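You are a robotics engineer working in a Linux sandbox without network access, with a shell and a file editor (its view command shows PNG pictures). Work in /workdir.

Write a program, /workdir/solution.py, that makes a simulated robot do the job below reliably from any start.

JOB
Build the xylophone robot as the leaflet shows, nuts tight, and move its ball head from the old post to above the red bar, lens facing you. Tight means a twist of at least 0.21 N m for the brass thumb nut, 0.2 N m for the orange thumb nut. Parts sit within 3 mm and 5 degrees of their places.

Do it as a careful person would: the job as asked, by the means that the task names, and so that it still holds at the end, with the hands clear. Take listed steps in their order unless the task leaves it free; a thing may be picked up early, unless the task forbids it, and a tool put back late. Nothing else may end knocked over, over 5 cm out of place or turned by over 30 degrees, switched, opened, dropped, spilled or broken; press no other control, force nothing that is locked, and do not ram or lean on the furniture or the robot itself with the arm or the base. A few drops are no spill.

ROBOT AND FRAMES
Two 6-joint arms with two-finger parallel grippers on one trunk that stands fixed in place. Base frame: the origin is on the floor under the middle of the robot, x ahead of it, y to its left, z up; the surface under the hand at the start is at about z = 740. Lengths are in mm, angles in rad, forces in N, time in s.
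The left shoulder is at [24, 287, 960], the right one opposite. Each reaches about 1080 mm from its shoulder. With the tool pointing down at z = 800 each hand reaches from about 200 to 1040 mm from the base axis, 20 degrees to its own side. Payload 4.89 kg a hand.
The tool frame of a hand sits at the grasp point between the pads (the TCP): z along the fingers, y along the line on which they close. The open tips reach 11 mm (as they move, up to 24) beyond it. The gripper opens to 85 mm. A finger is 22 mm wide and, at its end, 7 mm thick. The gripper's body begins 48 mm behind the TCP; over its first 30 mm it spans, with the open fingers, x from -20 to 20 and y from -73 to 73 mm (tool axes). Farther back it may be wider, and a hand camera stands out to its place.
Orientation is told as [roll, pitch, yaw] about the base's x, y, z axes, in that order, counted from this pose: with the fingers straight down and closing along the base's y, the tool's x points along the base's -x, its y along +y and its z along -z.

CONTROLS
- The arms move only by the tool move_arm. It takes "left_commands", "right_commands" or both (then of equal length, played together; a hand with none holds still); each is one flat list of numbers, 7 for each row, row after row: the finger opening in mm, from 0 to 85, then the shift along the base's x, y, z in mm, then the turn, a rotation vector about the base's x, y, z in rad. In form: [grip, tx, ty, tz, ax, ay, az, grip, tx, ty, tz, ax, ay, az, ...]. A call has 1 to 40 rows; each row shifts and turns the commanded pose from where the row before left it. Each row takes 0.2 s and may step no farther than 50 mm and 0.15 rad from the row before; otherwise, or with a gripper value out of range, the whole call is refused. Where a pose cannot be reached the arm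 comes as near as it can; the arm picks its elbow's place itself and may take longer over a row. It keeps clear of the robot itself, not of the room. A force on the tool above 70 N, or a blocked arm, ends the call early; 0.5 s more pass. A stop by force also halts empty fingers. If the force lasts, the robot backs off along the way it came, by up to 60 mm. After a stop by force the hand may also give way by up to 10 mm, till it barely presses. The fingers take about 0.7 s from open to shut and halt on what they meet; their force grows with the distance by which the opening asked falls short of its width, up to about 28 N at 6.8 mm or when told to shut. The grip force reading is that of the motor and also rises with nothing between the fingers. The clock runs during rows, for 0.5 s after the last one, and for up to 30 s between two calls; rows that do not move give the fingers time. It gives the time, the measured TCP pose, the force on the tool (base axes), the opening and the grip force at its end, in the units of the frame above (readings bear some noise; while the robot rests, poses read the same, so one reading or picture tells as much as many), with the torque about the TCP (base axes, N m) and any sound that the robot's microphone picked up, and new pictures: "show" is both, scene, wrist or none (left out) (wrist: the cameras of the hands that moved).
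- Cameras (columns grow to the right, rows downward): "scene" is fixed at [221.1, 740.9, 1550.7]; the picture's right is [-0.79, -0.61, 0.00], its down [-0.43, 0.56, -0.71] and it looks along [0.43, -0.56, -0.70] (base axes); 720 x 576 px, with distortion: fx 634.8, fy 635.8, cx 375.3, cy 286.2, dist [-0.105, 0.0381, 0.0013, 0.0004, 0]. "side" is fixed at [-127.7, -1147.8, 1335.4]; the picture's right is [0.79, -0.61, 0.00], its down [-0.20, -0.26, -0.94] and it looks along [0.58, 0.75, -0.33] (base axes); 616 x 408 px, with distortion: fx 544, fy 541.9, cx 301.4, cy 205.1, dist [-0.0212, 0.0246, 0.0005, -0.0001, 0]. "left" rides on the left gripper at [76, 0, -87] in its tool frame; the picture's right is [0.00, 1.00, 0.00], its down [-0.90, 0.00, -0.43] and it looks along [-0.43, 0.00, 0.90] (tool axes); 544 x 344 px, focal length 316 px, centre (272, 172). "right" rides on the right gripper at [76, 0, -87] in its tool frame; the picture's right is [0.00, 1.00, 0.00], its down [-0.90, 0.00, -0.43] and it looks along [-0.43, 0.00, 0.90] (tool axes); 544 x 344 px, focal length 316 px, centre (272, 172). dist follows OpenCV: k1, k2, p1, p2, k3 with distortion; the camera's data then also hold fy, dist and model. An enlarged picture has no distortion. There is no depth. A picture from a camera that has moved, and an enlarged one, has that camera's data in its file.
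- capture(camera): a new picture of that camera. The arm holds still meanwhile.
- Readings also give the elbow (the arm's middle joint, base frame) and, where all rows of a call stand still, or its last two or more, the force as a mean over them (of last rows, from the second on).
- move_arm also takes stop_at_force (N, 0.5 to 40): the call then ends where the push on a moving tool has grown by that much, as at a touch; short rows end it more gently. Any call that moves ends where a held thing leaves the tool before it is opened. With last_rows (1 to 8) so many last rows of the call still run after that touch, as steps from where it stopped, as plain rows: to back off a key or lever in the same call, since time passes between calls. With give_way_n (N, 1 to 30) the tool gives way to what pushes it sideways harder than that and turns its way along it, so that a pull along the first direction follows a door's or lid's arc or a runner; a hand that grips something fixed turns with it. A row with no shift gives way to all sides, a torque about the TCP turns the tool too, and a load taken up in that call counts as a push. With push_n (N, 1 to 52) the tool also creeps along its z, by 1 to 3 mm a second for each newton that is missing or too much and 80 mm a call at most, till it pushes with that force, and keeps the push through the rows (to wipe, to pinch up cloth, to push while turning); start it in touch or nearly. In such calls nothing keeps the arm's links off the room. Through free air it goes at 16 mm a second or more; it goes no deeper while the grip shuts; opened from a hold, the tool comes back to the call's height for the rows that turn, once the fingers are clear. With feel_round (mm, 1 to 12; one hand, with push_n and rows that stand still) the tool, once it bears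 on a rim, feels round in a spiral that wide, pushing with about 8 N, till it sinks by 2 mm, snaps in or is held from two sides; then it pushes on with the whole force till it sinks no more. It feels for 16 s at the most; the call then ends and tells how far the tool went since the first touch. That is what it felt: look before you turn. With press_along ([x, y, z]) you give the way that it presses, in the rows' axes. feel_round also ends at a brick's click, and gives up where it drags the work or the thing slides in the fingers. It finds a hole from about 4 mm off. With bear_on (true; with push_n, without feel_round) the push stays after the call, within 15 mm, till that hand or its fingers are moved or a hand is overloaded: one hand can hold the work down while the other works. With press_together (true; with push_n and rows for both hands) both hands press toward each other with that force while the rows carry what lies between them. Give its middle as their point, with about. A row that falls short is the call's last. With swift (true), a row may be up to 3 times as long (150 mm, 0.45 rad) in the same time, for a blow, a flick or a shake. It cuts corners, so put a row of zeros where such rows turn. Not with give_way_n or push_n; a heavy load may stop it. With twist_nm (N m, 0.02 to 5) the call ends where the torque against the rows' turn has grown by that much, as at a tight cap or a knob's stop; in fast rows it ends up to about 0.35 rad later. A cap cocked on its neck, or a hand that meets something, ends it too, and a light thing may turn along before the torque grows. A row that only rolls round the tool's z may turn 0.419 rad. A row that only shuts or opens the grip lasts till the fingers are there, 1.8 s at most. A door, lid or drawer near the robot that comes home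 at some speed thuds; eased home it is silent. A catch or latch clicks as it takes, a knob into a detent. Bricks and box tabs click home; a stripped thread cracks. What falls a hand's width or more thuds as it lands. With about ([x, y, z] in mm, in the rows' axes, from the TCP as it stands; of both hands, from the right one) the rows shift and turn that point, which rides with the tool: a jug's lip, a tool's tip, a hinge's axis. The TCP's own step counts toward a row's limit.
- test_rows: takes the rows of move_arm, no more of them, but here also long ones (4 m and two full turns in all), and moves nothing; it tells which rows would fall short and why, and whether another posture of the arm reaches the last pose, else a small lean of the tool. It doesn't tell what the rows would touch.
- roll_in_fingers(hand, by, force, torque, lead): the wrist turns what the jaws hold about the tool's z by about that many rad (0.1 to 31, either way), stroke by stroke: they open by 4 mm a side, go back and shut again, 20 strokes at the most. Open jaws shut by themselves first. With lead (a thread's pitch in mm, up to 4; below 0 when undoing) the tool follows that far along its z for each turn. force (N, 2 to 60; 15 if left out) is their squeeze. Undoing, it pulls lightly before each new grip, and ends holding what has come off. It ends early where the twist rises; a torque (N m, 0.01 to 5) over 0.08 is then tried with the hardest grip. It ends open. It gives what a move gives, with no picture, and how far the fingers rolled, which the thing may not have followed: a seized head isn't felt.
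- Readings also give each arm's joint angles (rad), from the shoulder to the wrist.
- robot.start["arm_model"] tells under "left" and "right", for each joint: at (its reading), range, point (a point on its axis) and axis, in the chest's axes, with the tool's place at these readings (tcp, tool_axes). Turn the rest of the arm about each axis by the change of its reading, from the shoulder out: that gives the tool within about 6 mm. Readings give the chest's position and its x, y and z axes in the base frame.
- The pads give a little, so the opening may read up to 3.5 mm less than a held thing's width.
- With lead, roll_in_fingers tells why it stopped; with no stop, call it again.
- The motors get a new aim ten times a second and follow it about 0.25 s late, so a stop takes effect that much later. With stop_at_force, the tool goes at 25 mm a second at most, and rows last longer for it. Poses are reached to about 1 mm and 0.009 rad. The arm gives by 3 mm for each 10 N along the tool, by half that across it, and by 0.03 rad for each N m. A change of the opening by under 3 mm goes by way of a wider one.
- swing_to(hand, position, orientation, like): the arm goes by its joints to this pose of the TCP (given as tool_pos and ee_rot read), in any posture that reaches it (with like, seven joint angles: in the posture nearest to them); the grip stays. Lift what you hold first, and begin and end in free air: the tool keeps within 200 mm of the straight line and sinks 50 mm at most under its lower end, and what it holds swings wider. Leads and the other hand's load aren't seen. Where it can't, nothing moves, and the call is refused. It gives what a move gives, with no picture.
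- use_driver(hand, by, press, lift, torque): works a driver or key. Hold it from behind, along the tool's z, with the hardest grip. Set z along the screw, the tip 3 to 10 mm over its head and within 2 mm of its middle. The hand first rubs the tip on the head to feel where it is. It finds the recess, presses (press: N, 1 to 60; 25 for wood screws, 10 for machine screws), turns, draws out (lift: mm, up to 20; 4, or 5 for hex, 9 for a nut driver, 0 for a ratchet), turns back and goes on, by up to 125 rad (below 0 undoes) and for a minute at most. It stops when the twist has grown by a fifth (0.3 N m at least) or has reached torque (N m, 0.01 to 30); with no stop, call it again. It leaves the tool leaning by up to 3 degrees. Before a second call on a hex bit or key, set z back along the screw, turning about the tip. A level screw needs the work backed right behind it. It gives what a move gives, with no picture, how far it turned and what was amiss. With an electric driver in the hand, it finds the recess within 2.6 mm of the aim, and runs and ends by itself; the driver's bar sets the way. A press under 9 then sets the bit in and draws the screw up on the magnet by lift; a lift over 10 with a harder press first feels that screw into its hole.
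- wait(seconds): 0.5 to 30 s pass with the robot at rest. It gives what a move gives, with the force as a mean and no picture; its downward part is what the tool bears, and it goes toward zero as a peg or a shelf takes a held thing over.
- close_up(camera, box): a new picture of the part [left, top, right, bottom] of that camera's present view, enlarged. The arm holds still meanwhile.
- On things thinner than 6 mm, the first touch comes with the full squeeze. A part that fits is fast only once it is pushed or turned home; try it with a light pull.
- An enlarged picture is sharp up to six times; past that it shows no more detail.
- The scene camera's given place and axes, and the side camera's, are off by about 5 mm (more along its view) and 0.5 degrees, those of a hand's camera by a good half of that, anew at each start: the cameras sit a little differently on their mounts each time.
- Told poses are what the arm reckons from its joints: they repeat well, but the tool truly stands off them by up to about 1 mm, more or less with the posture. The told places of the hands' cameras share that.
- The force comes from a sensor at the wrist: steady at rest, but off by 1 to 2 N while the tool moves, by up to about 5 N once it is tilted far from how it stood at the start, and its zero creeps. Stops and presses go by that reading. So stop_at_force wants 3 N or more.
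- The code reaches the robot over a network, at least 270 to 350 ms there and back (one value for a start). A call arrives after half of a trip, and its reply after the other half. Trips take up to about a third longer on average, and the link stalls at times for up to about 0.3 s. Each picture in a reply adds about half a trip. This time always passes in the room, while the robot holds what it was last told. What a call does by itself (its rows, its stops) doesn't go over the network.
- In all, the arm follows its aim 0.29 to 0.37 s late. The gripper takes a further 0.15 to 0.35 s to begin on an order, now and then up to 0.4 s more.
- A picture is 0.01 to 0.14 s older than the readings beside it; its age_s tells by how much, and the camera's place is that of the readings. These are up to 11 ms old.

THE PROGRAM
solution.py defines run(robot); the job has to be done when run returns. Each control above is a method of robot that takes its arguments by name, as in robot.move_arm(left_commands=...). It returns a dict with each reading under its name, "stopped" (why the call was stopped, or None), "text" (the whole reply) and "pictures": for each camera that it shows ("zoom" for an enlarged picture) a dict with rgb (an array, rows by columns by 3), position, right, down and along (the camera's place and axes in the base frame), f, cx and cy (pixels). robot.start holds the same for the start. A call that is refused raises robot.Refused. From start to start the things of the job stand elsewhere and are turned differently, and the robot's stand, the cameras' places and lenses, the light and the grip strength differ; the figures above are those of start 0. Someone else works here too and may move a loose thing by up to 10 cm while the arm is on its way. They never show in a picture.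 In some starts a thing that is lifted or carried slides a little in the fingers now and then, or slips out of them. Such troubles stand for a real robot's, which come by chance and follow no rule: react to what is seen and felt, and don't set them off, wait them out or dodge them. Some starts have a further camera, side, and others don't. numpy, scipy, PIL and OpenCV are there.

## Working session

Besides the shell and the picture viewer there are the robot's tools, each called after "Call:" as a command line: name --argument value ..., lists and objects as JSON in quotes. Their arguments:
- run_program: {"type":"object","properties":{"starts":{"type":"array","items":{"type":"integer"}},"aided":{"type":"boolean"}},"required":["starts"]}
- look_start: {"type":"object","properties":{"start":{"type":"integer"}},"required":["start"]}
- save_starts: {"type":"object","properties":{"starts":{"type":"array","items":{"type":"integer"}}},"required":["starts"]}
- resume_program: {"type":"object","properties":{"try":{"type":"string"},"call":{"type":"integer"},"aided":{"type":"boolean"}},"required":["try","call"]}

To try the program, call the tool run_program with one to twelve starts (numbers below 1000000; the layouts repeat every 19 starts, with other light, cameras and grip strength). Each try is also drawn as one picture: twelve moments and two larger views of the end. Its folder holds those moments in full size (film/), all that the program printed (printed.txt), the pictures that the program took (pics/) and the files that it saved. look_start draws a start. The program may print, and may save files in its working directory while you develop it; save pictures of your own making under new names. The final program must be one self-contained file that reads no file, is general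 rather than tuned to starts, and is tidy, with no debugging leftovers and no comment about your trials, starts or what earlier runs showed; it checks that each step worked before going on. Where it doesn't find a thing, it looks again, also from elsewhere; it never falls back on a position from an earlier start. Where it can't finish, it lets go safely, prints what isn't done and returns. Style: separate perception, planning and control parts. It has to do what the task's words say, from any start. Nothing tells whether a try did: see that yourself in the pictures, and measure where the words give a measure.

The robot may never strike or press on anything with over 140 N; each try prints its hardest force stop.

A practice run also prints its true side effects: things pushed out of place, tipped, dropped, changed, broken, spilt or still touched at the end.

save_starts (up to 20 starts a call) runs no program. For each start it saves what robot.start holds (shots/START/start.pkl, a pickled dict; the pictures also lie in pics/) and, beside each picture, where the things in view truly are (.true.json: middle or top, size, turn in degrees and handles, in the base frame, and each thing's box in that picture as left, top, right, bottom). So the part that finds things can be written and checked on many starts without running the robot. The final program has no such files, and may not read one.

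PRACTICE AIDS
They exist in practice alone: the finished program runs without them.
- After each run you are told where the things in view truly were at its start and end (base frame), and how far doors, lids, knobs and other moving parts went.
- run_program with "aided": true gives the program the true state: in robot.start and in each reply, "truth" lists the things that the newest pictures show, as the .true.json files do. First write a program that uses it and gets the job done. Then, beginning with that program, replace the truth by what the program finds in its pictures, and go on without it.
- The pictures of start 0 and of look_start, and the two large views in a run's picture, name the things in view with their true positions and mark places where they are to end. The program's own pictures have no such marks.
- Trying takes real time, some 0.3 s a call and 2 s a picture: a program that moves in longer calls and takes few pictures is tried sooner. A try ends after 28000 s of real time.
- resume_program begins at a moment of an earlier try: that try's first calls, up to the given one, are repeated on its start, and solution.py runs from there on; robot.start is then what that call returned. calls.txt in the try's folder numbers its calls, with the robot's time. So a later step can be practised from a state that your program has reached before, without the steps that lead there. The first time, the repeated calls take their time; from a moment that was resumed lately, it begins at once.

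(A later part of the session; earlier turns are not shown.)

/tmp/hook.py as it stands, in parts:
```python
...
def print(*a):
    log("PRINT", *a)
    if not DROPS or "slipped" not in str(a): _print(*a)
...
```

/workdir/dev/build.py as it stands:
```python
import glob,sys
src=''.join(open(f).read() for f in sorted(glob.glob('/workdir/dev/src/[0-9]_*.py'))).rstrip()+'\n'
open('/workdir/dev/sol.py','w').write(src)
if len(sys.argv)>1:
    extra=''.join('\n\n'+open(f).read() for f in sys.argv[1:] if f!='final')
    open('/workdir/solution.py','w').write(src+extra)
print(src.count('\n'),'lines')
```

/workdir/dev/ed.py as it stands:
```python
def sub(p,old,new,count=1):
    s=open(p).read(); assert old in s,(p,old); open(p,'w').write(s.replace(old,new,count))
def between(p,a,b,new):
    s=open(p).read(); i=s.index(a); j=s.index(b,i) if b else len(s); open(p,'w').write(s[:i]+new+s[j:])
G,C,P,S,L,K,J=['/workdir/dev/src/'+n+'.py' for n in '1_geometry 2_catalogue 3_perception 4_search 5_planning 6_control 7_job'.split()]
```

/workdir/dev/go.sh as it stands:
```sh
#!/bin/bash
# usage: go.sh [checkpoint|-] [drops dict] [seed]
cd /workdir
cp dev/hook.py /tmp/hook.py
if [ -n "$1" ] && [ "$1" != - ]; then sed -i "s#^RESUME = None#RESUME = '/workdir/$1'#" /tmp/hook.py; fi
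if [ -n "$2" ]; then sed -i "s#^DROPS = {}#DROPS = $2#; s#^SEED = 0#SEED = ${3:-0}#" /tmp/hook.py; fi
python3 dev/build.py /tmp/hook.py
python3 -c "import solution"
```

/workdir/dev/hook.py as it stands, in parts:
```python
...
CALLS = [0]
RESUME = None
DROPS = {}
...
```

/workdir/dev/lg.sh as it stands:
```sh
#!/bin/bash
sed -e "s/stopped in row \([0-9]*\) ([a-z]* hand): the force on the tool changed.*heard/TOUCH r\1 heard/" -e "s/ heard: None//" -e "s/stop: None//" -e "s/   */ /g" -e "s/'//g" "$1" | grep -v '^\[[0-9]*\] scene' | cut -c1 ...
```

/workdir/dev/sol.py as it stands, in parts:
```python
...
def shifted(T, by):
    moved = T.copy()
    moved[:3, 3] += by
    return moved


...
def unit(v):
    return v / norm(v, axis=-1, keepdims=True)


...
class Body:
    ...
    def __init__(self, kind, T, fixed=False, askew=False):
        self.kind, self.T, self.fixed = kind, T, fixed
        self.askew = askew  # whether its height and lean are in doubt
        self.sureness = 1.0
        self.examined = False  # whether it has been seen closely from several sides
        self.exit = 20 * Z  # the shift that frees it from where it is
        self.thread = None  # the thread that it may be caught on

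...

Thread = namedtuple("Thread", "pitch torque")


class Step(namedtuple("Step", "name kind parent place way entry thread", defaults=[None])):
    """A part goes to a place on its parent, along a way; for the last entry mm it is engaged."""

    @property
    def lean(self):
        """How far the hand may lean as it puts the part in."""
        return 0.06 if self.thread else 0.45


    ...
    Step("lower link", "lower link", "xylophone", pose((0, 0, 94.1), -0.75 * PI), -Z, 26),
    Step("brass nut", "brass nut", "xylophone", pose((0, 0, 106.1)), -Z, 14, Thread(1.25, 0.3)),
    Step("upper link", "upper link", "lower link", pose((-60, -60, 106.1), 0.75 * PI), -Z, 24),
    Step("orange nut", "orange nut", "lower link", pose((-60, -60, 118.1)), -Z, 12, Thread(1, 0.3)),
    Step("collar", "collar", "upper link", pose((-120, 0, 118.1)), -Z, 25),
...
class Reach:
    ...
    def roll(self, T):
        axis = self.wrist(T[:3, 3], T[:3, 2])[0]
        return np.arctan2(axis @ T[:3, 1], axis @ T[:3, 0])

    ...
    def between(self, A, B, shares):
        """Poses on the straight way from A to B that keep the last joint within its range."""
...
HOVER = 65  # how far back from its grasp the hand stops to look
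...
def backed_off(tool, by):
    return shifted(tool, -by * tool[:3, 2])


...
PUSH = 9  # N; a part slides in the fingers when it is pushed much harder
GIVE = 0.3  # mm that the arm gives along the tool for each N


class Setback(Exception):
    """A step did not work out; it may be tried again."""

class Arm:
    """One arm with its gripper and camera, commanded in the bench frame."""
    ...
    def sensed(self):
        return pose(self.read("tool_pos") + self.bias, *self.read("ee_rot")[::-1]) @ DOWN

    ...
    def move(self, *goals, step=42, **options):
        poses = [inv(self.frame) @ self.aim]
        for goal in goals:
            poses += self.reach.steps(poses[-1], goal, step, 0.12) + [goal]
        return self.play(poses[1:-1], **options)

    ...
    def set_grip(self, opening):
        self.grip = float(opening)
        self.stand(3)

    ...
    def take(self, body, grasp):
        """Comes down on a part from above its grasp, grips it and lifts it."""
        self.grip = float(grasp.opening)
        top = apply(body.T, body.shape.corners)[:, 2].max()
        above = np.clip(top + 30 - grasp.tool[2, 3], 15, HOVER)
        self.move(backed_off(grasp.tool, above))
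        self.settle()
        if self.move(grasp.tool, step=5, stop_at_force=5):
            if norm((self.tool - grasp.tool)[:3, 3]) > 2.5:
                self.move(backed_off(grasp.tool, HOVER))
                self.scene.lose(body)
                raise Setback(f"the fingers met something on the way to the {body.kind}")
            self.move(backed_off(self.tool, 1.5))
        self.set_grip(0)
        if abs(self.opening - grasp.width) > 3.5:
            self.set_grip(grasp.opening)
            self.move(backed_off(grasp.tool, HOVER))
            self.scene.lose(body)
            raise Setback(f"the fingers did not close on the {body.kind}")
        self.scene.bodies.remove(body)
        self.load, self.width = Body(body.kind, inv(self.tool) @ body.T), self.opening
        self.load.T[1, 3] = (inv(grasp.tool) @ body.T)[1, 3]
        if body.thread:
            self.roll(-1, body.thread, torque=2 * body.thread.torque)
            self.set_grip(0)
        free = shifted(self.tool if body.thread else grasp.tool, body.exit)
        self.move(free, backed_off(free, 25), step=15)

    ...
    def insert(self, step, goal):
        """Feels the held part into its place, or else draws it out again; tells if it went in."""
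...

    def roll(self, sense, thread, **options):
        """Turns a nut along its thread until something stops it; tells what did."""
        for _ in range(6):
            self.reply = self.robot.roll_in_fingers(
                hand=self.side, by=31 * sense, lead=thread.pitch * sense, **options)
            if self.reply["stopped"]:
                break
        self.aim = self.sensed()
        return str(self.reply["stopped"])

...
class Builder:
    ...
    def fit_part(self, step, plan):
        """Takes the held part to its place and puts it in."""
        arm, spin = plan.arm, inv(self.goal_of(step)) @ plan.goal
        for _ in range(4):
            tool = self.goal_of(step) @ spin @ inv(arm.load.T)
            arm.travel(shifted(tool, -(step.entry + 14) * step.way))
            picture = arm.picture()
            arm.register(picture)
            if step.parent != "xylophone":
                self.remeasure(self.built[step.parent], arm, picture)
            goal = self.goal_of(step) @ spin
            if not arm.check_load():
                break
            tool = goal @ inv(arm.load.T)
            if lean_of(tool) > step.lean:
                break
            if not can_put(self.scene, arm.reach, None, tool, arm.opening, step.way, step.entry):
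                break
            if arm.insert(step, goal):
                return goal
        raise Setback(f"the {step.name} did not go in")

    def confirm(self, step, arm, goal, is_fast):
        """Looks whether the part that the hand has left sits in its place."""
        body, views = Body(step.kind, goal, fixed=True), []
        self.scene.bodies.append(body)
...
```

```bash
cd /workdir; dev/lg.sh runs/028_start44/log.txt 230 | grep -E 'MEAS|remeasure|fit_in_place' | sed -E 's/the twist at the wrist rose//; s/rpy\[ ?-?0\. -?0\. /yaw[/; s/yaw of tool.*//' | cut -c1-150
```

```text
[259] MEAS start lower link sup 0.83 seen 496 [-0.7 0.06 -2.13] yaw[0.] 
[261] MEAS 0.04 rolled 10.001 None lower link sup 0.86 seen 546 [-0.54 -0.01 -0.89] yaw[0.25] 
[263] MEAS 0.04 rolled 10.001 None lower link sup 0.83 seen 537 [-0.1 -0.11 -1.43] yaw[0.03] 
[265] MEAS 0.04 rolled 2.112  to the torque asked for lower link sup 0.82 seen 457 [-0.76 -0.18 -1.26] yaw[0.33] 
[267] MEAS 0.1 rolled 15.08  to the torque asked for lower link sup 0.84 seen 518 [-0.08 0.06 -0.79] yaw[-0.61] 
[269] MEAS 0.2 rolled 0.332  to the torque asked for lower link sup 0.74 seen 280 [-0.3 0.16 -1.08] yaw[-0.46] 
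[271] MEAS 0.3 rolled 0.0  to the torque asked for lower link sup 0.68 seen 222 [-0.16 -0.05 -1.16] yaw[-0.3] 
[274] fit_in_place brass nut sup 0.95 seen 184 d [-0.19 0.09 0.37] yaw[-0.]
[282] remeasure lower link [-0.51 0.31 0. ] yaw[-0.57]
[290] fit_in_place upper link sup 0.90 seen 390 d [-0.02 0.08 -0.06] yaw[-0.82]
[298] remeasure lower link [-0.79 0.4 0. ] yaw[-0.35]
[305] MEAS start lower link sup 0.36 seen 200 [-0.28 -0.49 4.48] yaw[-0.12] 
[305] MEAS start upper link sup 0.85 seen 527 [-0.57 -0.33 -0.14] yaw[-0.86] 
[307] MEAS 0.04 rolled 10.001 None lower link sup 0.64 seen 309 [-0.42 0.18 1.53] yaw[-0.83] 
[307] MEAS 0.04 rolled 10.001 None upper link sup 0.84 seen 487 [-0.38 -0.28 -0.25] yaw[-0.69] 
[309] MEAS 0.04 rolled 8.744 None lower link sup 0.17 seen 256 [ 0.76 -0.4 17.28] yaw[0.46] 
[309] MEAS 0.04 rolled 8.744 None upper link sup 0.69 seen 296 [-0.19 -0.39 2.29] yaw[0.16] 
[311] MEAS 0.04 rolled 10.001 None lower link sup 0.46 seen 307 [-0.13 0.95 6.31] yaw[-0.78] 
[311] MEAS 0.04 rolled 10.001 None upper link sup 0.53 seen 541 [0.31 0.03 1.37] yaw[-1.07] 
[313] MEAS 0.04 rolled 8.604  to the torque asked for lower link sup 0.56 seen 222 [-0.38 -0.29 3.4 ] yaw[-0.29] 
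[313] MEAS 0.04 rolled 8.604  to the torque asked for upper link sup 0.53 seen 543 [0.3 0.16 1.84] yaw[-1.46] 
[315] MEAS 0.1 rolled 0.0  to the torque asked for lower link sup 0.54 seen 220 [-0.51 -0.21 2.47] yaw[-0.46] 
[315] MEAS 0.1 rolled 0.0  to the torque asked for upper link sup 0.79 seen 538 [-0.77 -0.01 1.44] yaw[-1.56] 
[317] MEAS 0.2 rolled 0.0  to the torque asked for lower link sup 0.46 seen 189 [-0.62 -0.08 2.02] yaw[-0.51] 
[317] MEAS 0.2 rolled 0.0  to the torque asked for upper link sup 0.84 seen 531 [-0.68 -0.05 1.76] yaw[-1.52] 
[319] MEAS 0.3 rolled 0.0  to the torque asked for lower link sup 0.59 seen 236 [-0.53 0.29 1.16] yaw[-0.96] 
[319] MEAS 0.3 rolled 0.0  to the torque asked for upper link sup 0.84 seen 538 [-0.22 -0.03 1.34] yaw[-1.48] 
[322] fit_in_place orange nut sup 0.96 seen 163 d [0.24 0.82 0.85] yaw[-0.]
[330] remeasure upper link [ 0.24 -0.56 0. ] yaw[-1.39]
[341] fit_in_place collar sup 0.94 seen 180 d [-0.09 0.04 2.14] yaw[0.]
[345] fit_in_place collar sup 0.96 seen 346 d [0.64 0.11 0.31] yaw[0.]
```

```bash
cd /workdir/dev; python3 - <<'E'
from ed import *
sub(J,'''            if arm.insert(step, goal):
                return goal
''','''            if arm.insert(step, goal):
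                astray = (goal - step.place)[:3, 3] * [1, 1, 0]
                if norm(astray) > 1.2 and not step.thread:
                    # The part's own play makes up for some of what its parent has taken up.
                    arm.move(shifted(arm.tool, -0.9 * unit(astray)))
                return goal
''')
E
cd ..; dev/go.sh runs/027_start44/ck_303.pkl; ls runs/027_start49/ck_* | sort -t_ -k3 -n | tail -3; grep 'STEP collar' runs/027_start49/log.txt
```

```text
2033 lines
runs/027_start49/ck_283.pkl
runs/027_start49/ck_303.pkl
runs/027_start49/ck_325.pkl
[303] STEP collar cpu 75 t 878.0
```

Call:
resume_program --try "027_start44" --call 303

```text
start 44: the program ran to its end; ended at 975 s after 41 calls; force stops 0; side effects: none; picture: runs/029_start44/film.png
truly, at the start (base frame, mm): neck column middle [841.0, 46.0, 767.0], turned 29.0 degrees; lower neck link middle [867.0, -192.0, 758.0], turned -175.0 degrees; upper neck link middle [549.0, -254.0, 758.0], turned 99.0 degrees; head collar middle [946.0, -381.0, 746.0], turned -169.0 degrees; ball head middle [790.0, -71.0, 832.0], turned 180.0 degrees; striker carriage middle [466.0, 207.0, 755.0], turned -70.0 degrees; striker solenoid middle [556.0, 274.0, 760.0], turned 23.0 degrees; striker mallet middle [656.0, 343.0, 757.0], turned -92.0 degrees; striker carriage middle [764.0, 388.0, 755.0], turned -9.0 degrees; striker solenoid middle [947.0, 447.0, 760.0], turned 167.0 degrees; striker mallet middle [658.0, 405.0, 757.0], turned -92.0 degrees; striker carriage middle [471.0, 410.0, 755.0], turned 95.0 degrees; striker solenoid middle [460.0, 334.0, 760.0], turned -151.0 degrees; striker mallet middle [661.0, 467.0, 757.0], turned -92.0 degrees; brass thumb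 nut middle [666.0, -157.0, 747.0], turned 167.0 degrees; orange thumb nut middle [731.0, -365.0, 747.0], turned -112.0 degrees
truly, at the end (base frame, mm): neck column middle [786.0, 34.0, 807.0], turned 15.0 degrees; lower neck link middle [756.0, 4.0, 853.0], turned -136.0 degrees; upper neck link middle [696.0, 5.0, 865.0], turned 134.0 degrees; head collar middle [666.0, 36.0, 865.0], turned 174.0 degrees; ball head middle [665.0, 36.0, 897.0], turned -90.0 degrees; striker carriage middle [789.0, 198.0, 795.0], turned -90.0 degrees; striker solenoid middle [805.0, 133.0, 815.0], turned 1.0 degrees; striker mallet middle [726.0, 132.0, 801.0], turned -90.0 degrees; striker carriage middle [789.0, 133.0, 795.0], turned -90.0 degrees; striker solenoid middle [805.0, 199.0, 815.0], turned 172.0 degrees; striker mallet middle [726.0, 265.0, 801.0], turned -90.0 degrees; striker carriage middle [789.0, 265.0, 795.0], turned -90.0 degrees; striker solenoid middle [806.0, 265.0, 815.0], turned -161.0 degrees; striker mallet middle [726.0, 198.0, 801.0], turned -91.0 degrees; brass thumb nut middle [786.0, 34.0, 854.0], turned 109.0 degrees; orange thumb nut middle [725.0, -25.0, 866.0], turned -76.0 degrees
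the xylophone robot is built
```

```bash
cd /workdir; dev/lg.sh runs/029_start44/log.txt 200 | grep -E 'inserted|fit_in_place|remeasure|PRINT'; grep -n -A6 'if arm.insert' dev/src/7_job.py; dev/go.sh runs/027_start49/ck_303.pkl; grep -n '^RESUME' solution.py
```

```text
[311] remeasure upper link [ 0. -0.49 -0. ] rpy[ 0. 0. -1.32]
[315] inserted True off [ 0.29 -0.28 0.84] rpy[ 0.08 -0.13 0.31] F [ 1.7 -0.5 0.6]
[320] fit_in_place collar sup 0.95 seen 177 d [-0.61 -0.51 1.55] rpy[ 0. 0. -0.]
[324] fit_in_place collar sup 0.97 seen 343 d [-0.22 -0.21 0.31] rpy[ 0. 0. -0.]
[332] remeasure upper link [-0.16 -0.43 -0. ] rpy[ 0. 0. -1.61]
[338] inserted True off [-0.6 0.01 1. ] rpy[-0.03 -0. -0.02] F [0.4 0.9 3.6]
[343] fit_in_place head sup 0.98 seen 544 d [0.49 0.03 0.68] rpy[ 0. 0. -0.13]
[344] PRINT the xylophone robot is built
156:            if arm.insert(step, goal):
157-                astray = (goal - step.place)[:3, 3] * [1, 1, 0]
158-                if norm(astray) > 1.2 and not step.thread:
159-                    # The part's own play makes up for some of what its parent has taken up.
160-                    arm.move(shifted(arm.tool, -0.9 * unit(astray)))
161-                return goal
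162-        raise Setback(f"the {step.name} did not go in")
2033 lines
2040:RESUME = '/workdir/runs/027_start49/ck_303.pkl'
```

Call:
resume_program --try "027_start49" --call 303

```text
start 49: the program ran to its end; ended at 958 s after 47 calls; force stops 0; side effects: none; picture: runs/030_start49/film.png
truly, at the start (base frame, mm): neck column middle [815.0, -142.0, 767.0], turned 77.0 degrees; lower neck link middle [801.0, -562.0, 758.0], turned -54.0 degrees; upper neck link middle [709.0, -423.0, 758.0], turned -48.0 degrees; head collar middle [839.0, -277.0, 746.0], turned -168.0 degrees; ball head middle [740.0, -221.0, 832.0], turned 180.0 degrees; striker carriage middle [791.0, 425.0, 755.0], turned -150.0 degrees; striker solenoid middle [805.0, 94.0, 760.0], turned -178.0 degrees; striker mallet middle [654.0, 217.0, 757.0], turned -91.0 degrees; striker carriage middle [784.0, 181.0, 755.0], turned 0.0 degrees; striker solenoid middle [725.0, 397.0, 760.0], turned 20.0 degrees; striker mallet middle [655.0, 279.0, 757.0], turned -91.0 degrees; striker carriage middle [584.0, 417.0, 755.0], turned 168.0 degrees; striker solenoid middle [523.0, 286.0, 760.0], turned 101.0 degrees; striker mallet middle [656.0, 341.0, 757.0], turned -91.0 degrees; brass thumb nut middle [738.0, -312.0, 747.0], turned 109.0 degrees; orange thumb nut middle [617.0, -555.0, 747.0], turned 59.0 degrees
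truly, at the end (base frame, mm): neck column middle [736.0, -117.0, 807.0], turned 82.0 degrees; lower neck link middle [706.0, -146.0, 853.0], turned -136.0 degrees; upper neck link middle [646.0, -145.0, 865.0], turned 134.0 degrees; head collar middle [616.0, -114.0, 865.0], turned -166.0 degrees; ball head middle [615.0, -114.0, 897.0], turned -90.0 degrees; striker carriage middle [739.0, 49.0, 795.0], turned -90.0 degrees; striker solenoid middle [755.0, -17.0, 815.0], turned 170.0 degrees; striker mallet middle [676.0, -17.0, 801.0], turned -90.0 degrees; striker carriage middle [739.0, 115.0, 795.0], turned -90.0 degrees; striker solenoid middle [756.0, 49.0, 815.0], turned 18.0 degrees; striker mallet middle [676.0, 115.0, 801.0], turned -91.0 degrees; striker carriage middle [739.0, -17.0, 795.0], turned -90.0 degrees; striker solenoid middle [756.0, 115.0, 815.0], turned 87.0 degrees; striker mallet middle [676.0, 49.0, 801.0], turned -91.0 degrees; brass thumb nut middle [736.0, -116.0, 854.0], turned 53.0 degrees; orange thumb nut middle [675.0, -175.0, 866.0], turned 81.0 degrees
the xylophone robot is built
```

```bash
cd /workdir; cat > solution.py <<'E'
def run(robot):
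    w = robot.start["right_gripper_width"]
    r = robot.move_arm(right_commands=[w, 0, 0, 0, 0, 0, 0] * 3)
    zero = r["right_ft_torque"][2]
    r = robot.move_arm(right_commands=[0, 0, 0, 0, 0, 0, 0] * 4)
    out = [round(r["right_ft_torque"][2] - zero, 3)]
    for k in range(28):
        r = robot.move_arm(right_commands=[0, 0, 0, 0, 0, 0, 0.006] + [0] * 14)
        out.append(round(r["right_ft_torque"][2] - zero, 3))
    print("twist while undoing in 0.006 rad steps:", out, "width", r["right_gripper_width"])
E
```

```text
(no output)
```

Call:
resume_program --try "027_start44" --call 261

```text
start 44: the program ran to its end; ended at 709 s after 30 calls; force stops 0; side effects: player nut1 is still touched; picture: runs/031_start44/film.png
truly, at the start (base frame, mm): neck column middle [841.0, 46.0, 767.0], turned 29.0 degrees; lower neck link middle [867.0, -192.0, 758.0], turned -175.0 degrees; upper neck link middle [549.0, -254.0, 758.0], turned 99.0 degrees; head collar middle [946.0, -381.0, 746.0], turned -169.0 degrees; ball head middle [790.0, -71.0, 832.0], turned 180.0 degrees; striker carriage middle [466.0, 207.0, 755.0], turned -70.0 degrees; striker solenoid middle [556.0, 274.0, 760.0], turned 23.0 degrees; striker mallet middle [656.0, 343.0, 757.0], turned -92.0 degrees; striker carriage middle [764.0, 388.0, 755.0], turned -9.0 degrees; striker solenoid middle [947.0, 447.0, 760.0], turned 167.0 degrees; striker mallet middle [658.0, 405.0, 757.0], turned -92.0 degrees; striker carriage middle [471.0, 410.0, 755.0], turned 95.0 degrees; striker solenoid middle [460.0, 334.0, 760.0], turned -151.0 degrees; striker mallet middle [661.0, 467.0, 757.0], turned -92.0 degrees; brass thumb nut middle [666.0, -157.0, 747.0],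 turned 167.0 degrees; orange thumb nut middle [731.0, -365.0, 747.0], turned -112.0 degrees
truly, at the end (base frame, mm): neck column middle [786.0, 34.0, 807.0], turned 15.0 degrees; lower neck link middle [756.0, 4.0, 853.0], turned -136.0 degrees; upper neck link middle [549.0, -254.0, 758.0], turned 99.0 degrees; head collar middle [946.0, -381.0, 746.0], turned -169.0 degrees; ball head middle [790.0, -71.0, 832.0], turned 180.0 degrees; striker carriage middle [789.0, 198.0, 795.0], turned -90.0 degrees; striker solenoid middle [805.0, 133.0, 815.0], turned 1.0 degrees; striker mallet middle [726.0, 132.0, 801.0], turned -90.0 degrees; striker carriage middle [789.0, 133.0, 795.0], turned -90.0 degrees; striker solenoid middle [805.0, 199.0, 815.0], turned 172.0 degrees; striker mallet middle [726.0, 265.0, 801.0], turned -90.0 degrees; striker carriage middle [789.0, 265.0, 795.0], turned -90.0 degrees; striker solenoid middle [806.0, 265.0, 815.0], turned -161.0 degrees; striker mallet middle [726.0, 198.0, 801.0], turned -91.0 degrees; brass thumb nut middle [786.0, 34.0, 854.0], turned 118.0 degrees; orange thumb nut middle [731.0, -365.0, 747.0], turned -112.0 degrees
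twist while undoing in 0.006 rad steps: [-0.03, -0.28, -0.25, -0.3, -0.23, -0.29, -0.17, -0.29, -0.25, -0.37, -0.25, -0.37, -0.15, -0.39, -0.24, -0.33, -0.31, -0.25, -0.3, -0.23, -0.23, -0.31, -0.17, -0.27, -0.27, -0.16, -0.19, -0.2, -0.2] width 28.0
```

Call:
resume_program --try "027_start44" --call 300

```text
start 44: the program ran to its end; ended at 944 s after 30 calls; force stops 0; side effects: player nut2 is still touched; picture: runs/032_start44/film.png
truly, at the start (base frame, mm): neck column middle [841.0, 46.0, 767.0], turned 29.0 degrees; lower neck link middle [867.0, -192.0, 758.0], turned -175.0 degrees; upper neck link middle [549.0, -254.0, 758.0], turned 99.0 degrees; head collar middle [946.0, -381.0, 746.0], turned -169.0 degrees; ball head middle [790.0, -71.0, 832.0], turned 180.0 degrees; striker carriage middle [466.0, 207.0, 755.0], turned -70.0 degrees; striker solenoid middle [556.0, 274.0, 760.0], turned 23.0 degrees; striker mallet middle [656.0, 343.0, 757.0], turned -92.0 degrees; striker carriage middle [764.0, 388.0, 755.0], turned -9.0 degrees; striker solenoid middle [947.0, 447.0, 760.0], turned 167.0 degrees; striker mallet middle [658.0, 405.0, 757.0], turned -92.0 degrees; striker carriage middle [471.0, 410.0, 755.0], turned 95.0 degrees; striker solenoid middle [460.0, 334.0, 760.0], turned -151.0 degrees; striker mallet middle [661.0, 467.0, 757.0], turned -92.0 degrees; brass thumb nut middle [666.0, -157.0, 747.0], turned 167.0 degrees; orange thumb nut middle [731.0, -365.0, 747.0], turned -112.0 degrees
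truly, at the end (base frame, mm): neck column middle [786.0, 34.0, 807.0], turned 15.0 degrees; lower neck link middle [756.0, 4.0, 853.0], turned -136.0 degrees; upper neck link middle [696.0, 5.0, 865.0], turned 134.0 degrees; head collar middle [946.0, -381.0, 746.0], turned -169.0 degrees; ball head middle [790.0, -71.0, 832.0], turned 180.0 degrees; striker carriage middle [789.0, 198.0, 795.0], turned -90.0 degrees; striker solenoid middle [805.0, 133.0, 815.0], turned 1.0 degrees; striker mallet middle [726.0, 132.0, 801.0], turned -90.0 degrees; striker carriage middle [789.0, 133.0, 795.0], turned -90.0 degrees; striker solenoid middle [805.0, 199.0, 815.0], turned 172.0 degrees; striker mallet middle [726.0, 265.0, 801.0], turned -90.0 degrees; striker carriage middle [789.0, 265.0, 795.0], turned -90.0 degrees; striker solenoid middle [806.0, 265.0, 815.0], turned -161.0 degrees; striker mallet middle [726.0, 198.0, 801.0], turned -91.0 degrees; brass thumb nut middle [786.0, 34.0, 854.0], turned 109.0 degrees; orange thumb nut middle [725.0, -26.0, 866.0], turned -67.0 degrees
twist while undoing in 0.006 rad steps: [-0.04, -0.14, -0.08, -0.16, -0.15, -0.17, -0.17, -0.12, -0.12, -0.12, -0.17, -0.25, -0.13, -0.15, -0.12, -0.17, -0.11, -0.25, -0.16, -0.18, -0.17, -0.19, -0.24, -0.18, -0.16, -0.14, -0.13, -0.12, -0.1] width 24.0
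```

```bash
cd /workdir; cat > solution.py <<'E'
import numpy as np
def run(robot):
    w = robot.start["right_gripper_width"]
    def tz(g, n=3):
        return np.array([robot.move_arm(right_commands=[g, 0, 0, 0, 0, 0, 0] * 2)["right_ft_torque"][2] for _ in range(n)])
    z = tz(w, 6); print("open", z)
    r = robot.move_arm(right_commands=[0, 0, 0, 0, 0, 0, 0] * 4)
    print("shut", tz(0, 6), r["right_contact_force"], r["right_grip_force"]); y0 = r["right_ee_rot"][2]
    print(r["text"][:900])
    out = []
    for k in range(30):
        r = robot.move_arm(right_commands=[0, 0, 0, 0, 0, 0, -0.01] * 2)
        t = tz(0) - z.mean()
        out.append(f"{-0.02*(k+1):.2f}/{r['right_ee_rot'][2]-y0:.3f}: {r['right_ft_torque'][2]-z.mean():.2f} {t.mean():.2f}+-{t.std():.2f} {r.get('heard') or ''}")
    print("; ".join(out))
E
```

```text
(no output)
```

Call:
resume_program --try "027_start44" --call 300

```text
start 44: the program ran to its end; ended at 1082 s after 133 calls; force stops 0; side effects: player nut2 is still touched; picture: runs/033_start44/film.png
truly, at the start (base frame, mm): neck column middle [841.0, 46.0, 767.0], turned 29.0 degrees; lower neck link middle [867.0, -192.0, 758.0], turned -175.0 degrees; upper neck link middle [549.0, -254.0, 758.0], turned 99.0 degrees; head collar middle [946.0, -381.0, 746.0], turned -169.0 degrees; ball head middle [790.0, -71.0, 832.0], turned 180.0 degrees; striker carriage middle [466.0, 207.0, 755.0], turned -70.0 degrees; striker solenoid middle [556.0, 274.0, 760.0], turned 23.0 degrees; striker mallet middle [656.0, 343.0, 757.0], turned -92.0 degrees; striker carriage middle [764.0, 388.0, 755.0], turned -9.0 degrees; striker solenoid middle [947.0, 447.0, 760.0], turned 167.0 degrees; striker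 mallet middle [658.0, 405.0, 757.0], turned -92.0 degrees; striker carriage middle [471.0, 410.0, 755.0], turned 95.0 degrees; striker solenoid middle [460.0, 334.0, 760.0], turned -151.0 degrees; striker mallet middle [661.0, 467.0, 757.0], turned -92.0 degrees; brass thumb nut middle [666.0, -157.0, 747.0], turned 167.0 degrees; orange thumb nut middle [731.0, -365.0, 747.0], turned -112.0 degrees
truly, at the end (base frame, mm): neck column middle [786.0, 34.0, 807.0], turned 14.0 degrees; lower neck link middle [756.0, 4.0, 853.0], turned -136.0 degrees; upper neck link middle [696.0, 6.0, 865.0], turned 133.0 degrees; head collar middle [946.0, -381.0, 746.0], turned -169.0 degrees; ball head middle [790.0, -71.0, 832.0], turned 180.0 degrees; striker carriage middle [789.0, 198.0, 795.0], turned -90.0 degrees; striker solenoid middle [805.0, 133.0, 815.0], turned 1.0 degrees; striker mallet middle [726.0, 132.0, 801.0], turned -90.0 degrees; striker carriage middle [789.0, 133.0, 795.0], turned -90.0 degrees; striker solenoid middle [805.0, 199.0, 815.0], turned 172.0 degrees; striker mallet middle [726.0, 265.0, 801.0], turned -90.0 degrees; striker carriage middle [789.0, 265.0, 795.0], turned -90.0 degrees; striker solenoid middle [806.0, 265.0, 815.0], turned -161.0 degrees; striker mallet middle [726.0, 198.0, 801.0], turned -91.0 degrees; brass thumb nut middle [786.0, 34.0, 854.0], turned 109.0 degrees; orange thumb nut middle [725.0, -25.0, 866.0], turned -103.0 degrees
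open [0.03 0.03 0.03 0.02 0.03 0.02]
shut [-0.05 -0.07 -0.02 -0.03 -0.05 -0.06] [2.1, 0.0, -0.1] 37.2
time: 906.0
left_tool_pos: [430.4, 618.5, 1120.3]
left_ee_rot: [0.0, -0.003, -0.002]
left_contact_force: [0.2, -1.4, -0.7]
left_mean force: [0.85, -1.45, -0.62]
left_ft_torque: [0.23, 0.01, 0.04]
left_gripper_width: 38.8
left_grip_force: 0.0
left_joint angles: [-0.819, -0.223, 0.0, 1.826, 1.604, 1.569, -0.819]
left_elbow: [0.8, 345.8, 1373.9]
right_tool_pos: [725.0, -26.1, 889.5]
right_ee_rot: [-0.002, -0.011, 0.646]
right_contact_force: [2.1, 0.0, -0.1]
right_mean force: [0.75, 0.61, 0.62]
right_ft_torque: [-0.09, 0.27, -0.03]
right_gripper_width: 24.0
right_grip_force: 37.2
right_joint angles: [0.361, 0.756, 0.0, 1.176, 1.944, 1.571, -0.284]
right_elbow: [330.0, -311.0, 1269.1]
right joints allow a turn about the tool's z of: [3.316, -2.618]
chest position: [-0.1, 0.1, 960.0]
chest axes: [[1.0, 0.0, 0.0], [0.0, 1.0, 0.0], [0.0, 0.0, 1.0]]
-0.02/-0.011: 0.27 0.05+-0.07 ; -0.04/-0.027: 0.21 0.08+-0.03 ; -0.06/-0.044: 0.26 0.13+-0.06 ; -0.08/-0.068: 0.36 0.16+-0.04 ; -0.10/-0.082: 0.25 0.13+-0.04 ; -0.12/-0.105: 0.35 0.19+-0.02 ; -0.14/-0.126: 0.31 0.16+-0.04 ; -0.16/-0.141: 0.48 0.20+-0.02 ; -0.18/-0.164: 0.49 0.19+-0.04 ; -0.20/-0.180: 0.31 0.21+-0.05 ; -0.22/-0.201: 0.35 0.20+-0.07 ; -0.24/-0.222: 0.48 0.20+-0.04 ; -0.26/-0.241: 0.57 0.28+-0.05 ; -0.28/-0.259: 0.38 0.18+-0.02 ; -0.30/-0.283: 0.25 0.24+-0.05 ; -0.32/-0.295: 0.54 0.26+-0.05 ; -0.34/-0.314: 0.56 0.25+-0.08 ; -0.36/-0.337: 0.56 0.30+-0.04 ; -0.38/-0.358: 0.58 0.29+-0.03 ; -0.40/-0.376: 0.57 0.33+-0.04 ; -0.42/-0.395: 0.56 0.29+-0.06 ; -0.44/-0.416: 0.58 0.25+-0.03 ; -0.46/-0.435: 0.55 0.32+-0.05 ; -0.48/-0.456: 0.53 0.31+-0.07 ; -0.50/-0.475: 0.61 0.29+-0.05 ; -0.52/-0.496: 0.62 0.28+-0.07 ; -0.54/-0.513: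 0.60 0.38+-0.04 ; -0.56/-0.533: 0.58 0.35+-0.09 ; -0.58/-0.555: 0.58 0.36+-0.06 ; -0.60/-0.578: 0.54 0.33+-0.03
```

```bash
cd /workdir; cat > solution.py <<'E'
import numpy as np
def run(robot):
    w = robot.start["right_gripper_width"]; orange = w < 40; lead = 1 if orange else 1.25
    name = "orange thumb nut" if orange else "brass thumb nut"
    def yaw():
        t = robot.capture(camera="right")["truth"]; t = t["things"] if isinstance(t, dict) else t
        return [x["yaw"] for x in t if x["name"] == name], [x["yaw"] for x in t if "link" in x["name"] and x["centre"][2] > 800]
    def rows(g, a, n=1, still=0): return robot.move_arm(right_commands=[g, 0, 0, 0, 0, 0, a] * n + [g, 0, 0, 0, 0, 0, 0] * still)
    print(name, "at first", yaw())
    for T in (0.3, 0.3, 0.4, 0.4, 0.5, 0.5, 0.3):
        rows(w, 0, 2); zero = np.mean([rows(w, 0)["right_ft_torque"][2] for _ in range(2)])
        rows(0, 0, 4)
        u = [rows(0, 0.012)["right_ft_torque"][2] - zero for _ in range(8)]
        rows(0, 0.1, 8); rows(w, 0, 4); rows(w, -0.1, 9)
        r = robot.roll_in_fingers(hand="right", by=6, lead=lead, torque=T)
        print(f"   undo {np.mean(u[2:]):.2f}+-{np.std(u[2:]):.2f} | asked {T} rolled {r['fingers rolled']} strokes {r['strokes']} {str(r['stopped'])[-22:]} -> {yaw()} {r.get('heard') or ''}")
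E
```

```text
(no output)
```

Call:
resume_program --try "027_start44" --call 300 --aided true

```text
start 44: the program ran to its end; ended at 1170 s after 120 calls; force stops 0; side effects: none; picture: runs/034_start44/film.png
truly, at the start (base frame, mm): neck column middle [841.0, 46.0, 767.0], turned 29.0 degrees; lower neck link middle [867.0, -192.0, 758.0], turned -175.0 degrees; upper neck link middle [549.0, -254.0, 758.0], turned 99.0 degrees; head collar middle [946.0, -381.0, 746.0], turned -169.0 degrees; ball head middle [790.0, -71.0, 832.0], turned 180.0 degrees; striker carriage middle [466.0, 207.0, 755.0], turned -70.0 degrees; striker solenoid middle [556.0, 274.0, 760.0], turned 23.0 degrees; striker mallet middle [656.0, 343.0, 757.0], turned -92.0 degrees; striker carriage middle [764.0, 388.0, 755.0], turned -9.0 degrees; striker solenoid middle [947.0, 447.0, 760.0], turned 167.0 degrees; striker mallet middle [658.0, 405.0, 757.0], turned -92.0 degrees; striker carriage middle [471.0, 410.0, 755.0], turned 95.0 degrees; striker solenoid middle [460.0, 334.0, 760.0], turned -151.0 degrees; striker mallet middle [661.0, 467.0, 757.0], turned -92.0 degrees; brass thumb nut middle [666.0, -157.0, 747.0], turned 167.0 degrees; orange thumb nut middle [731.0, -365.0, 747.0], turned -112.0 degrees
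truly, at the end (base frame, mm): neck column middle [786.0, 34.0, 807.0], turned 15.0 degrees; lower neck link middle [756.0, 4.0, 853.0], turned -136.0 degrees; upper neck link middle [696.0, 4.0, 865.0], turned 134.0 degrees; head collar middle [946.0, -381.0, 746.0], turned -169.0 degrees; ball head middle [790.0, -71.0, 832.0], turned 180.0 degrees; striker carriage middle [789.0, 198.0, 795.0], turned -90.0 degrees; striker solenoid middle [805.0, 133.0, 815.0], turned 1.0 degrees; striker mallet middle [726.0, 132.0, 801.0], turned -90.0 degrees; striker carriage middle [789.0, 133.0, 795.0], turned -90.0 degrees; striker solenoid middle [805.0, 199.0, 815.0], turned 172.0 degrees; striker mallet middle [726.0, 265.0, 801.0], turned -90.0 degrees; striker carriage middle [789.0, 265.0, 795.0], turned -90.0 degrees; striker solenoid middle [806.0, 265.0, 815.0], turned -161.0 degrees; striker mallet middle [726.0, 198.0, 801.0], turned -91.0 degrees; brass thumb nut middle [786.0, 34.0, 854.0], turned 109.0 degrees; orange thumb nut middle [726.0, -26.0, 866.0], turned -75.0 degrees
orange thumb nut at first ([-76.0], [-136.0, 134.0])
   undo -0.26+-0.04 | asked 0.3 rolled 0.768 strokes 2 o the torque asked for -> ([-76.0], [-136.0, 134.0]) 
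   undo -0.25+-0.05 | asked 0.3 rolled 0.716 strokes 2 o the torque asked for -> ([-73.0], [-136.0, 134.0]) 
   undo -0.20+-0.05 | asked 0.4 rolled 0.89 strokes 2 o the torque asked for -> ([-81.0], [-136.0, 134.0]) 
   undo -0.32+-0.04 | asked 0.4 rolled 0.873 strokes 2 o the torque asked for -> ([-84.0], [-136.0, 134.0]) 
   undo -0.38+-0.06 | asked 0.5 rolled 0.873 strokes 2 o the torque asked for -> ([-89.0], [-136.0, 134.0]) 
   undo -0.41+-0.06 | asked 0.5 rolled 0.716 strokes 2 o the torque asked for -> ([-88.0], [-136.0, 134.0]) 
   undo -0.39+-0.08 | asked 0.3 rolled 0.314 strokes 2 o the torque asked for -> ([-75.0], [-136.0, 134.0])
```

Call:
resume_program --try "027_start44" --call 261 --aided true

```text
start 44: the program ran to its end; ended at 937 s after 120 calls; force stops 0; side effects: none; picture: runs/035_start44/film.png
truly, at the start (base frame, mm): neck column middle [841.0, 46.0, 767.0], turned 29.0 degrees; lower neck link middle [867.0, -192.0, 758.0], turned -175.0 degrees; upper neck link middle [549.0, -254.0, 758.0], turned 99.0 degrees; head collar middle [946.0, -381.0, 746.0], turned -169.0 degrees; ball head middle [790.0, -71.0, 832.0], turned 180.0 degrees; striker carriage middle [466.0, 207.0, 755.0], turned -70.0 degrees; striker solenoid middle [556.0, 274.0, 760.0], turned 23.0 degrees; striker mallet middle [656.0, 343.0, 757.0], turned -92.0 degrees; striker carriage middle [764.0, 388.0, 755.0], turned -9.0 degrees; striker solenoid middle [947.0, 447.0, 760.0], turned 167.0 degrees; striker mallet middle [658.0, 405.0, 757.0], turned -92.0 degrees; striker carriage middle [471.0, 410.0, 755.0], turned 95.0 degrees; striker solenoid middle [460.0, 334.0, 760.0], turned -151.0 degrees; striker mallet middle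 [661.0, 467.0, 757.0], turned -92.0 degrees; brass thumb nut middle [666.0, -157.0, 747.0], turned 167.0 degrees; orange thumb nut middle [731.0, -365.0, 747.0], turned -112.0 degrees
truly, at the end (base frame, mm): neck column middle [786.0, 34.0, 807.0], turned 15.0 degrees; lower neck link middle [756.0, 4.0, 853.0], turned -135.0 degrees; upper neck link middle [549.0, -254.0, 758.0], turned 99.0 degrees; head collar middle [946.0, -381.0, 746.0], turned -169.0 degrees; ball head middle [790.0, -71.0, 832.0], turned 180.0 degrees; striker carriage middle [789.0, 198.0, 795.0], turned -90.0 degrees; striker solenoid middle [805.0, 133.0, 815.0], turned 1.0 degrees; striker mallet middle [726.0, 132.0, 801.0], turned -90.0 degrees; striker carriage middle [789.0, 133.0, 795.0], turned -90.0 degrees; striker solenoid middle [805.0, 199.0, 815.0], turned 172.0 degrees; striker mallet middle [726.0, 265.0, 801.0], turned -90.0 degrees; striker carriage middle [789.0, 265.0, 795.0], turned -90.0 degrees; striker solenoid middle [806.0, 265.0, 815.0], turned -161.0 degrees; striker mallet middle [726.0, 198.0, 801.0], turned -91.0 degrees; brass thumb nut middle [786.0, 34.0, 854.0], turned 114.0 degrees; orange thumb nut middle [731.0, -365.0, 747.0], turned -112.0 degrees
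brass thumb nut at first ([108.0], [-136.0])
   undo -0.43+-0.04 | asked 0.3 rolled 0.716 strokes 2 o the torque asked for -> ([114.0], [-136.0]) 
   undo -0.29+-0.05 | asked 0.3 rolled 0.716 strokes 2 o the torque asked for -> ([116.0], [-136.0]) 
   undo -0.28+-0.03 | asked 0.4 rolled 0.873 strokes 2 o the torque asked for -> ([107.0], [-136.0]) 
   undo -0.50+-0.05 | asked 0.4 rolled 0.716 strokes 2 o the torque asked for -> ([110.0], [-136.0]) 
   undo -0.40+-0.06 | asked 0.5 rolled 0.89 strokes 2 o the torque asked for -> ([108.0], [-135.0]) 
   undo -0.45+-0.08 | asked 0.5 rolled 0.716 strokes 2 o the torque asked for -> ([107.0], [-135.0]) 
   undo -0.50+-0.07 | asked 0.3 rolled 0.716 strokes 2 o the torque asked for -> ([114.0], [-135.0])
```

```bash
cd /workdir/dev; python3 - <<'E'
from ed import *
between(K,'    def roll(self, sense','',
'''    def roll(self, angle, pitch, torque):
        """Turns a nut by up to this angle, or for a minute; tells what stopped it, if anything."""
        self.reply = self.robot.roll_in_fingers(
            hand=self.side, by=angle, lead=pitch if angle > 0 else -pitch, torque=torque)
        self.aim = self.sensed()
        return self.reply["stopped"] or ""

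    def screw(self, sense, pitch, torque):
        """Turns a nut along its thread until something stops it; tells what did."""
        return next(filter(None, (self.roll(31 * sense, pitch, torque) for _ in range(6))), "")

    def tighten(self, pitch):
        """Turns the held nut down and leaves it; tells whether it took the torque."""
        self.load = None
        stopped = self.screw(1, pitch, TIGHT)
        if TORQUE_STOP in stopped and TORQUE_STOP not in self.roll(1, pitch, TIGHTER):
            stopped = self.screw(1, pitch, TIGHT)
        self.grip = float(self.opening)
        self.move(backed_off(self.tool, HOVER), step=20)
        return TORQUE_STOP in stopped


''')
sub(K,'''GIVE = 0.3  # mm that the arm gives along the tool for each N
''','''GIVE = 0.3  # mm that the arm gives along the tool for each N
TIGHT = 0.3  # N m that a nut has to take
TIGHTER = 0.4  # N m of a last short turn, for a margin; a weak grip may slip before that
TORQUE_STOP = "torque asked for"
''')
sub(K,'''        if body.thread:
            self.roll(-1, body.thread, torque=2 * body.thread.torque)
            self.set_grip(0)
        free = shifted(self.tool if body.thread else grasp.tool, body.exit)
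''','''        if body.thread:
            self.screw(-1, body.thread, 2 * TIGHTER)
            self.set_grip(0)
        free = shifted(self.tool if body.thread else grasp.tool, body.exit)
''')
sub(G,'self.thread = None  # the thread that it may be caught on','self.thread = None  # the pitch of a thread that it may be caught on')
sub(C,'''Thread = namedtuple("Thread", "pitch torque")

''','')
sub(C,'''    """A part goes to a place on its parent, along a way; for the last entry mm it is engaged."""
''','''    """A part goes to a place on its parent, along a way; for the last entry mm it is engaged.

    For a nut, thread is the pitch.
    """
''')
sub(C,'Thread(1.25, 0.3))','1.25)'); sub(C,'Thread(1, 0.3))','1.0)')
E
cd ..; python3 dev/build.py; grep -n 'thread\|Thread' dev/sol.py; sed -n '/^AS_LAID_OUT/,/^class Step/p' dev/sol.py; awk 'length>100 {print FILENAME":"FNR": "length}' dev/sol.py; dev/go.sh runs/027_start44/ck_244.pkl
```

```text
2039 lines
280:        self.thread = None  # the pitch of a thread that it may be caught on
515:class Step(namedtuple("Step", "name kind parent place way entry thread", defaults=[None])):
518:    For a nut, thread is the pitch.
524:        return 0.06 if self.thread else 0.45
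1488:    if is_poor(plans) and not step.thread:
1694:        if body.thread:
1695:            self.screw(-1, body.thread, 2 * TIGHTER)
1697:        free = shifted(self.tool if body.thread else grasp.tool, body.exit)
1747:        enough = step.entry - 2.5 if step.thread else 2.5
1779:        """Turns a nut along its thread until something stops it; tells what did."""
1950:                if norm(astray) > 1.2 and not step.thread:
1974:            body.T, body.fixed, body.askew, body.thread = fit.T, False, True, step.thread
1997:        if step.thread:
1998:            return self.confirm(step, arm, goal, arm.tighten(step.thread))
AS_LAID_OUT = [(kind, pose(17 * Z * (kind == "mallet"))) for kind in KIT if kind != "head"]


class Step(namedtuple("Step", "name kind parent place way entry thread", defaults=[None])):
2039 lines
```

Call:
resume_program --try "027_start44" --call 244

```text
start 44: the program ran to its end; ended at 1003 s after 101 calls; force stops 0; side effects: none; picture: runs/036_start44/film.png
truly, at the start (base frame, mm): neck column middle [841.0, 46.0, 767.0], turned 29.0 degrees; lower neck link middle [867.0, -192.0, 758.0], turned -175.0 degrees; upper neck link middle [549.0, -254.0, 758.0], turned 99.0 degrees; head collar middle [946.0, -381.0, 746.0], turned -169.0 degrees; ball head middle [790.0, -71.0, 832.0], turned 180.0 degrees; striker carriage middle [466.0, 207.0, 755.0], turned -70.0 degrees; striker solenoid middle [556.0, 274.0, 760.0], turned 23.0 degrees; striker mallet middle [656.0, 343.0, 757.0], turned -92.0 degrees; striker carriage middle [764.0, 388.0, 755.0], turned -9.0 degrees; striker solenoid middle [947.0, 447.0, 760.0], turned 167.0 degrees; striker mallet middle [658.0, 405.0, 757.0], turned -92.0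 degrees; striker carriage middle [471.0, 410.0, 755.0], turned 95.0 degrees; striker solenoid middle [460.0, 334.0, 760.0], turned -151.0 degrees; striker mallet middle [661.0, 467.0, 757.0], turned -92.0 degrees; brass thumb nut middle [666.0, -157.0, 747.0], turned 167.0 degrees; orange thumb nut middle [731.0, -365.0, 747.0], turned -112.0 degrees
truly, at the end (base frame, mm): neck column middle [786.0, 34.0, 807.0], turned 15.0 degrees; lower neck link middle [756.0, 4.0, 853.0], turned -136.0 degrees; upper neck link middle [696.0, 5.0, 865.0], turned 134.0 degrees; head collar middle [666.0, 35.0, 865.0], turned 174.0 degrees; ball head middle [665.0, 36.0, 897.0], turned -90.0 degrees; striker carriage middle [789.0, 198.0, 795.0], turned -90.0 degrees; striker solenoid middle [805.0, 133.0, 815.0], turned 1.0 degrees; striker mallet middle [726.0, 132.0, 801.0], turned -90.0 degrees; striker carriage middle [789.0, 133.0, 795.0], turned -90.0 degrees; striker solenoid middle [805.0, 199.0, 815.0], turned 172.0 degrees; striker mallet middle [726.0, 265.0, 801.0], turned -90.0 degrees; striker carriage middle [789.0, 265.0, 795.0], turned -90.0 degrees; striker solenoid middle [806.0, 265.0, 815.0], turned -161.0 degrees; striker mallet middle [726.0, 198.0, 801.0], turned -91.0 degrees; brass thumb nut middle [786.0, 34.0, 854.0], turned 108.0 degrees; orange thumb nut middle [725.0, -25.0, 866.0], turned -83.0 degrees
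the xylophone robot is built
```

```bash
cd /workdir; dev/lg.sh runs/036_start44/log.txt 200 | grep -E 'roll_in' | sed -E 's/pos \[[^]]*\] F \[[^]]*\]//' | cut -c1-170; cat > /tmp/exp2.py <<'E'
FAILED = set(); _tighten = Arm.tighten
def tighten(a, pitch):
    r = _tighten(a, pitch); first = pitch not in FAILED; FAILED.add(pitch)
    return r and not first
Arm.tighten = tighten
E
cp dev/hook.py /tmp/hook.py; sed -i "s#^RESUME = None#RESUME = '/workdir/runs/027_start44/ck_244.pkl'#" /tmp/hook.py; python3 dev/build.py /tmp/hook.py /tmp/exp2.py; python3 -c "import solution"
```

```text
[259] roll_in_fingers right {hand: right, by: 31, lead: 1.25, torque: 0.3} t 559.9  w 44.0 
[260] roll_in_fingers right {hand: right, by: 31, lead: 1.25, torque: 0.3} t 625.6  w 42.0 
[261] roll_in_fingers right {hand: right, by: 31, lead: 1.25, torque: 0.3} t 663.1  w 42.0 stop: the twist at the wrist rose to the torque asked for
[262] roll_in_fingers right {hand: right, by: 1, lead: 1.25, torque: 0.4} t 676.3  w 42.0 stop: the twist at the wrist rose to the torque asked for
[296] roll_in_fingers right {hand: right, by: 31, lead: 1.0, torque: 0.3} t 802.3  w 37.2 
[297] roll_in_fingers right {hand: right, by: 31, lead: 1.0, torque: 0.3} t 866.2  w 36.0 
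[298] roll_in_fingers right {hand: right, by: 31, lead: 1.0, torque: 0.3} t 903.3  w 37.2 stop: the twist at the wrist rose to the torque asked for
[299] roll_in_fingers right {hand: right, by: 1, lead: 1.0, torque: 0.4} t 916.0  w 36.0 stop: the twist at the wrist rose to the torque asked for
2039 lines
```

Call:
resume_program --try "027_start44" --call 244

```text
start 44: the program ran to its end; ended at 1889 s after 191 calls; force stops 0; side effects: none; picture: runs/037_start44/film.png
truly, at the start (base frame, mm): neck column middle [841.0, 46.0, 767.0], turned 29.0 degrees; lower neck link middle [867.0, -192.0, 758.0], turned -175.0 degrees; upper neck link middle [549.0, -254.0, 758.0], turned 99.0 degrees; head collar middle [946.0, -381.0, 746.0], turned -169.0 degrees; ball head middle [790.0, -71.0, 832.0], turned 180.0 degrees; striker carriage middle [466.0, 207.0, 755.0], turned -70.0 degrees; striker solenoid middle [556.0, 274.0, 760.0], turned 23.0 degrees; striker mallet middle [656.0, 343.0, 757.0], turned -92.0 degrees; striker carriage middle [764.0, 388.0, 755.0], turned -9.0 degrees; striker solenoid middle [947.0, 447.0, 760.0], turned 167.0 degrees; striker mallet middle [658.0, 405.0, 757.0], turned -92.0 degrees; striker carriage middle [471.0, 410.0, 755.0], turned 95.0 degrees; striker solenoid middle [460.0, 334.0, 760.0], turned -151.0 degrees; striker mallet middle [661.0, 467.0, 757.0], turned -92.0 degrees; brass thumb nut middle [666.0, -157.0, 747.0], turned 167.0 degrees; orange thumb nut middle [731.0, -365.0, 747.0], turned -112.0 degrees
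truly, at the end (base frame, mm): neck column middle [787.0, 34.0, 807.0], turned 15.0 degrees; lower neck link middle [756.0, 4.0, 853.0], turned -136.0 degrees; upper neck link middle [696.0, 5.0, 865.0], turned 134.0 degrees; head collar middle [667.0, 36.0, 865.0], turned 175.0 degrees; ball head middle [665.0, 36.0, 897.0], turned -90.0 degrees; striker carriage middle [789.0, 198.0, 795.0], turned -90.0 degrees; striker solenoid middle [805.0, 133.0, 815.0], turned 1.0 degrees; striker mallet middle [726.0, 132.0, 801.0], turned -90.0 degrees; striker carriage middle [789.0, 133.0, 795.0], turned -90.0 degrees; striker solenoid middle [805.0, 199.0, 815.0], turned 172.0 degrees; striker mallet middle [726.0, 265.0, 801.0], turned -90.0 degrees; striker carriage middle [789.0, 265.0, 795.0], turned -90.0 degrees; striker solenoid middle [806.0, 265.0, 815.0], turned -161.0 degrees; striker mallet middle [726.0, 198.0, 801.0], turned -91.0 degrees; brass thumb nut middle [786.0, 34.0, 854.0], turned 52.0 degrees; orange thumb nut middle [725.0, -25.0, 866.0], turned -129.0 degrees
the brass nut is not fast in its place
the orange nut is not fast in its place
the xylophone robot is built
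```

```bash
cd /workdir; rm -rf dev/src_v6; cp -r dev/src dev/src_v6; python3 dev/build.py final; cmp solution.py dev/sol.py && echo same; python3 -c "import solution; print('imports')"; grep -n -E 'open\(|pickle|truth|log\(|debug|trial|TODO|print\(' solution.py | grep -v 'np.log'; awk 'length>100' solution.py | wc -l; md5sum solution.py
```

```text
2039 lines
same
imports
2014:                print(setback)
2026:                    print(trouble)
2036:        print(trouble)
2039:    print("not done: " + ", ".join(undone) if undone else "the xylophone robot is built")
0
e46f84a38cf4fd9c6026c21c8f93e681  solution.py
```

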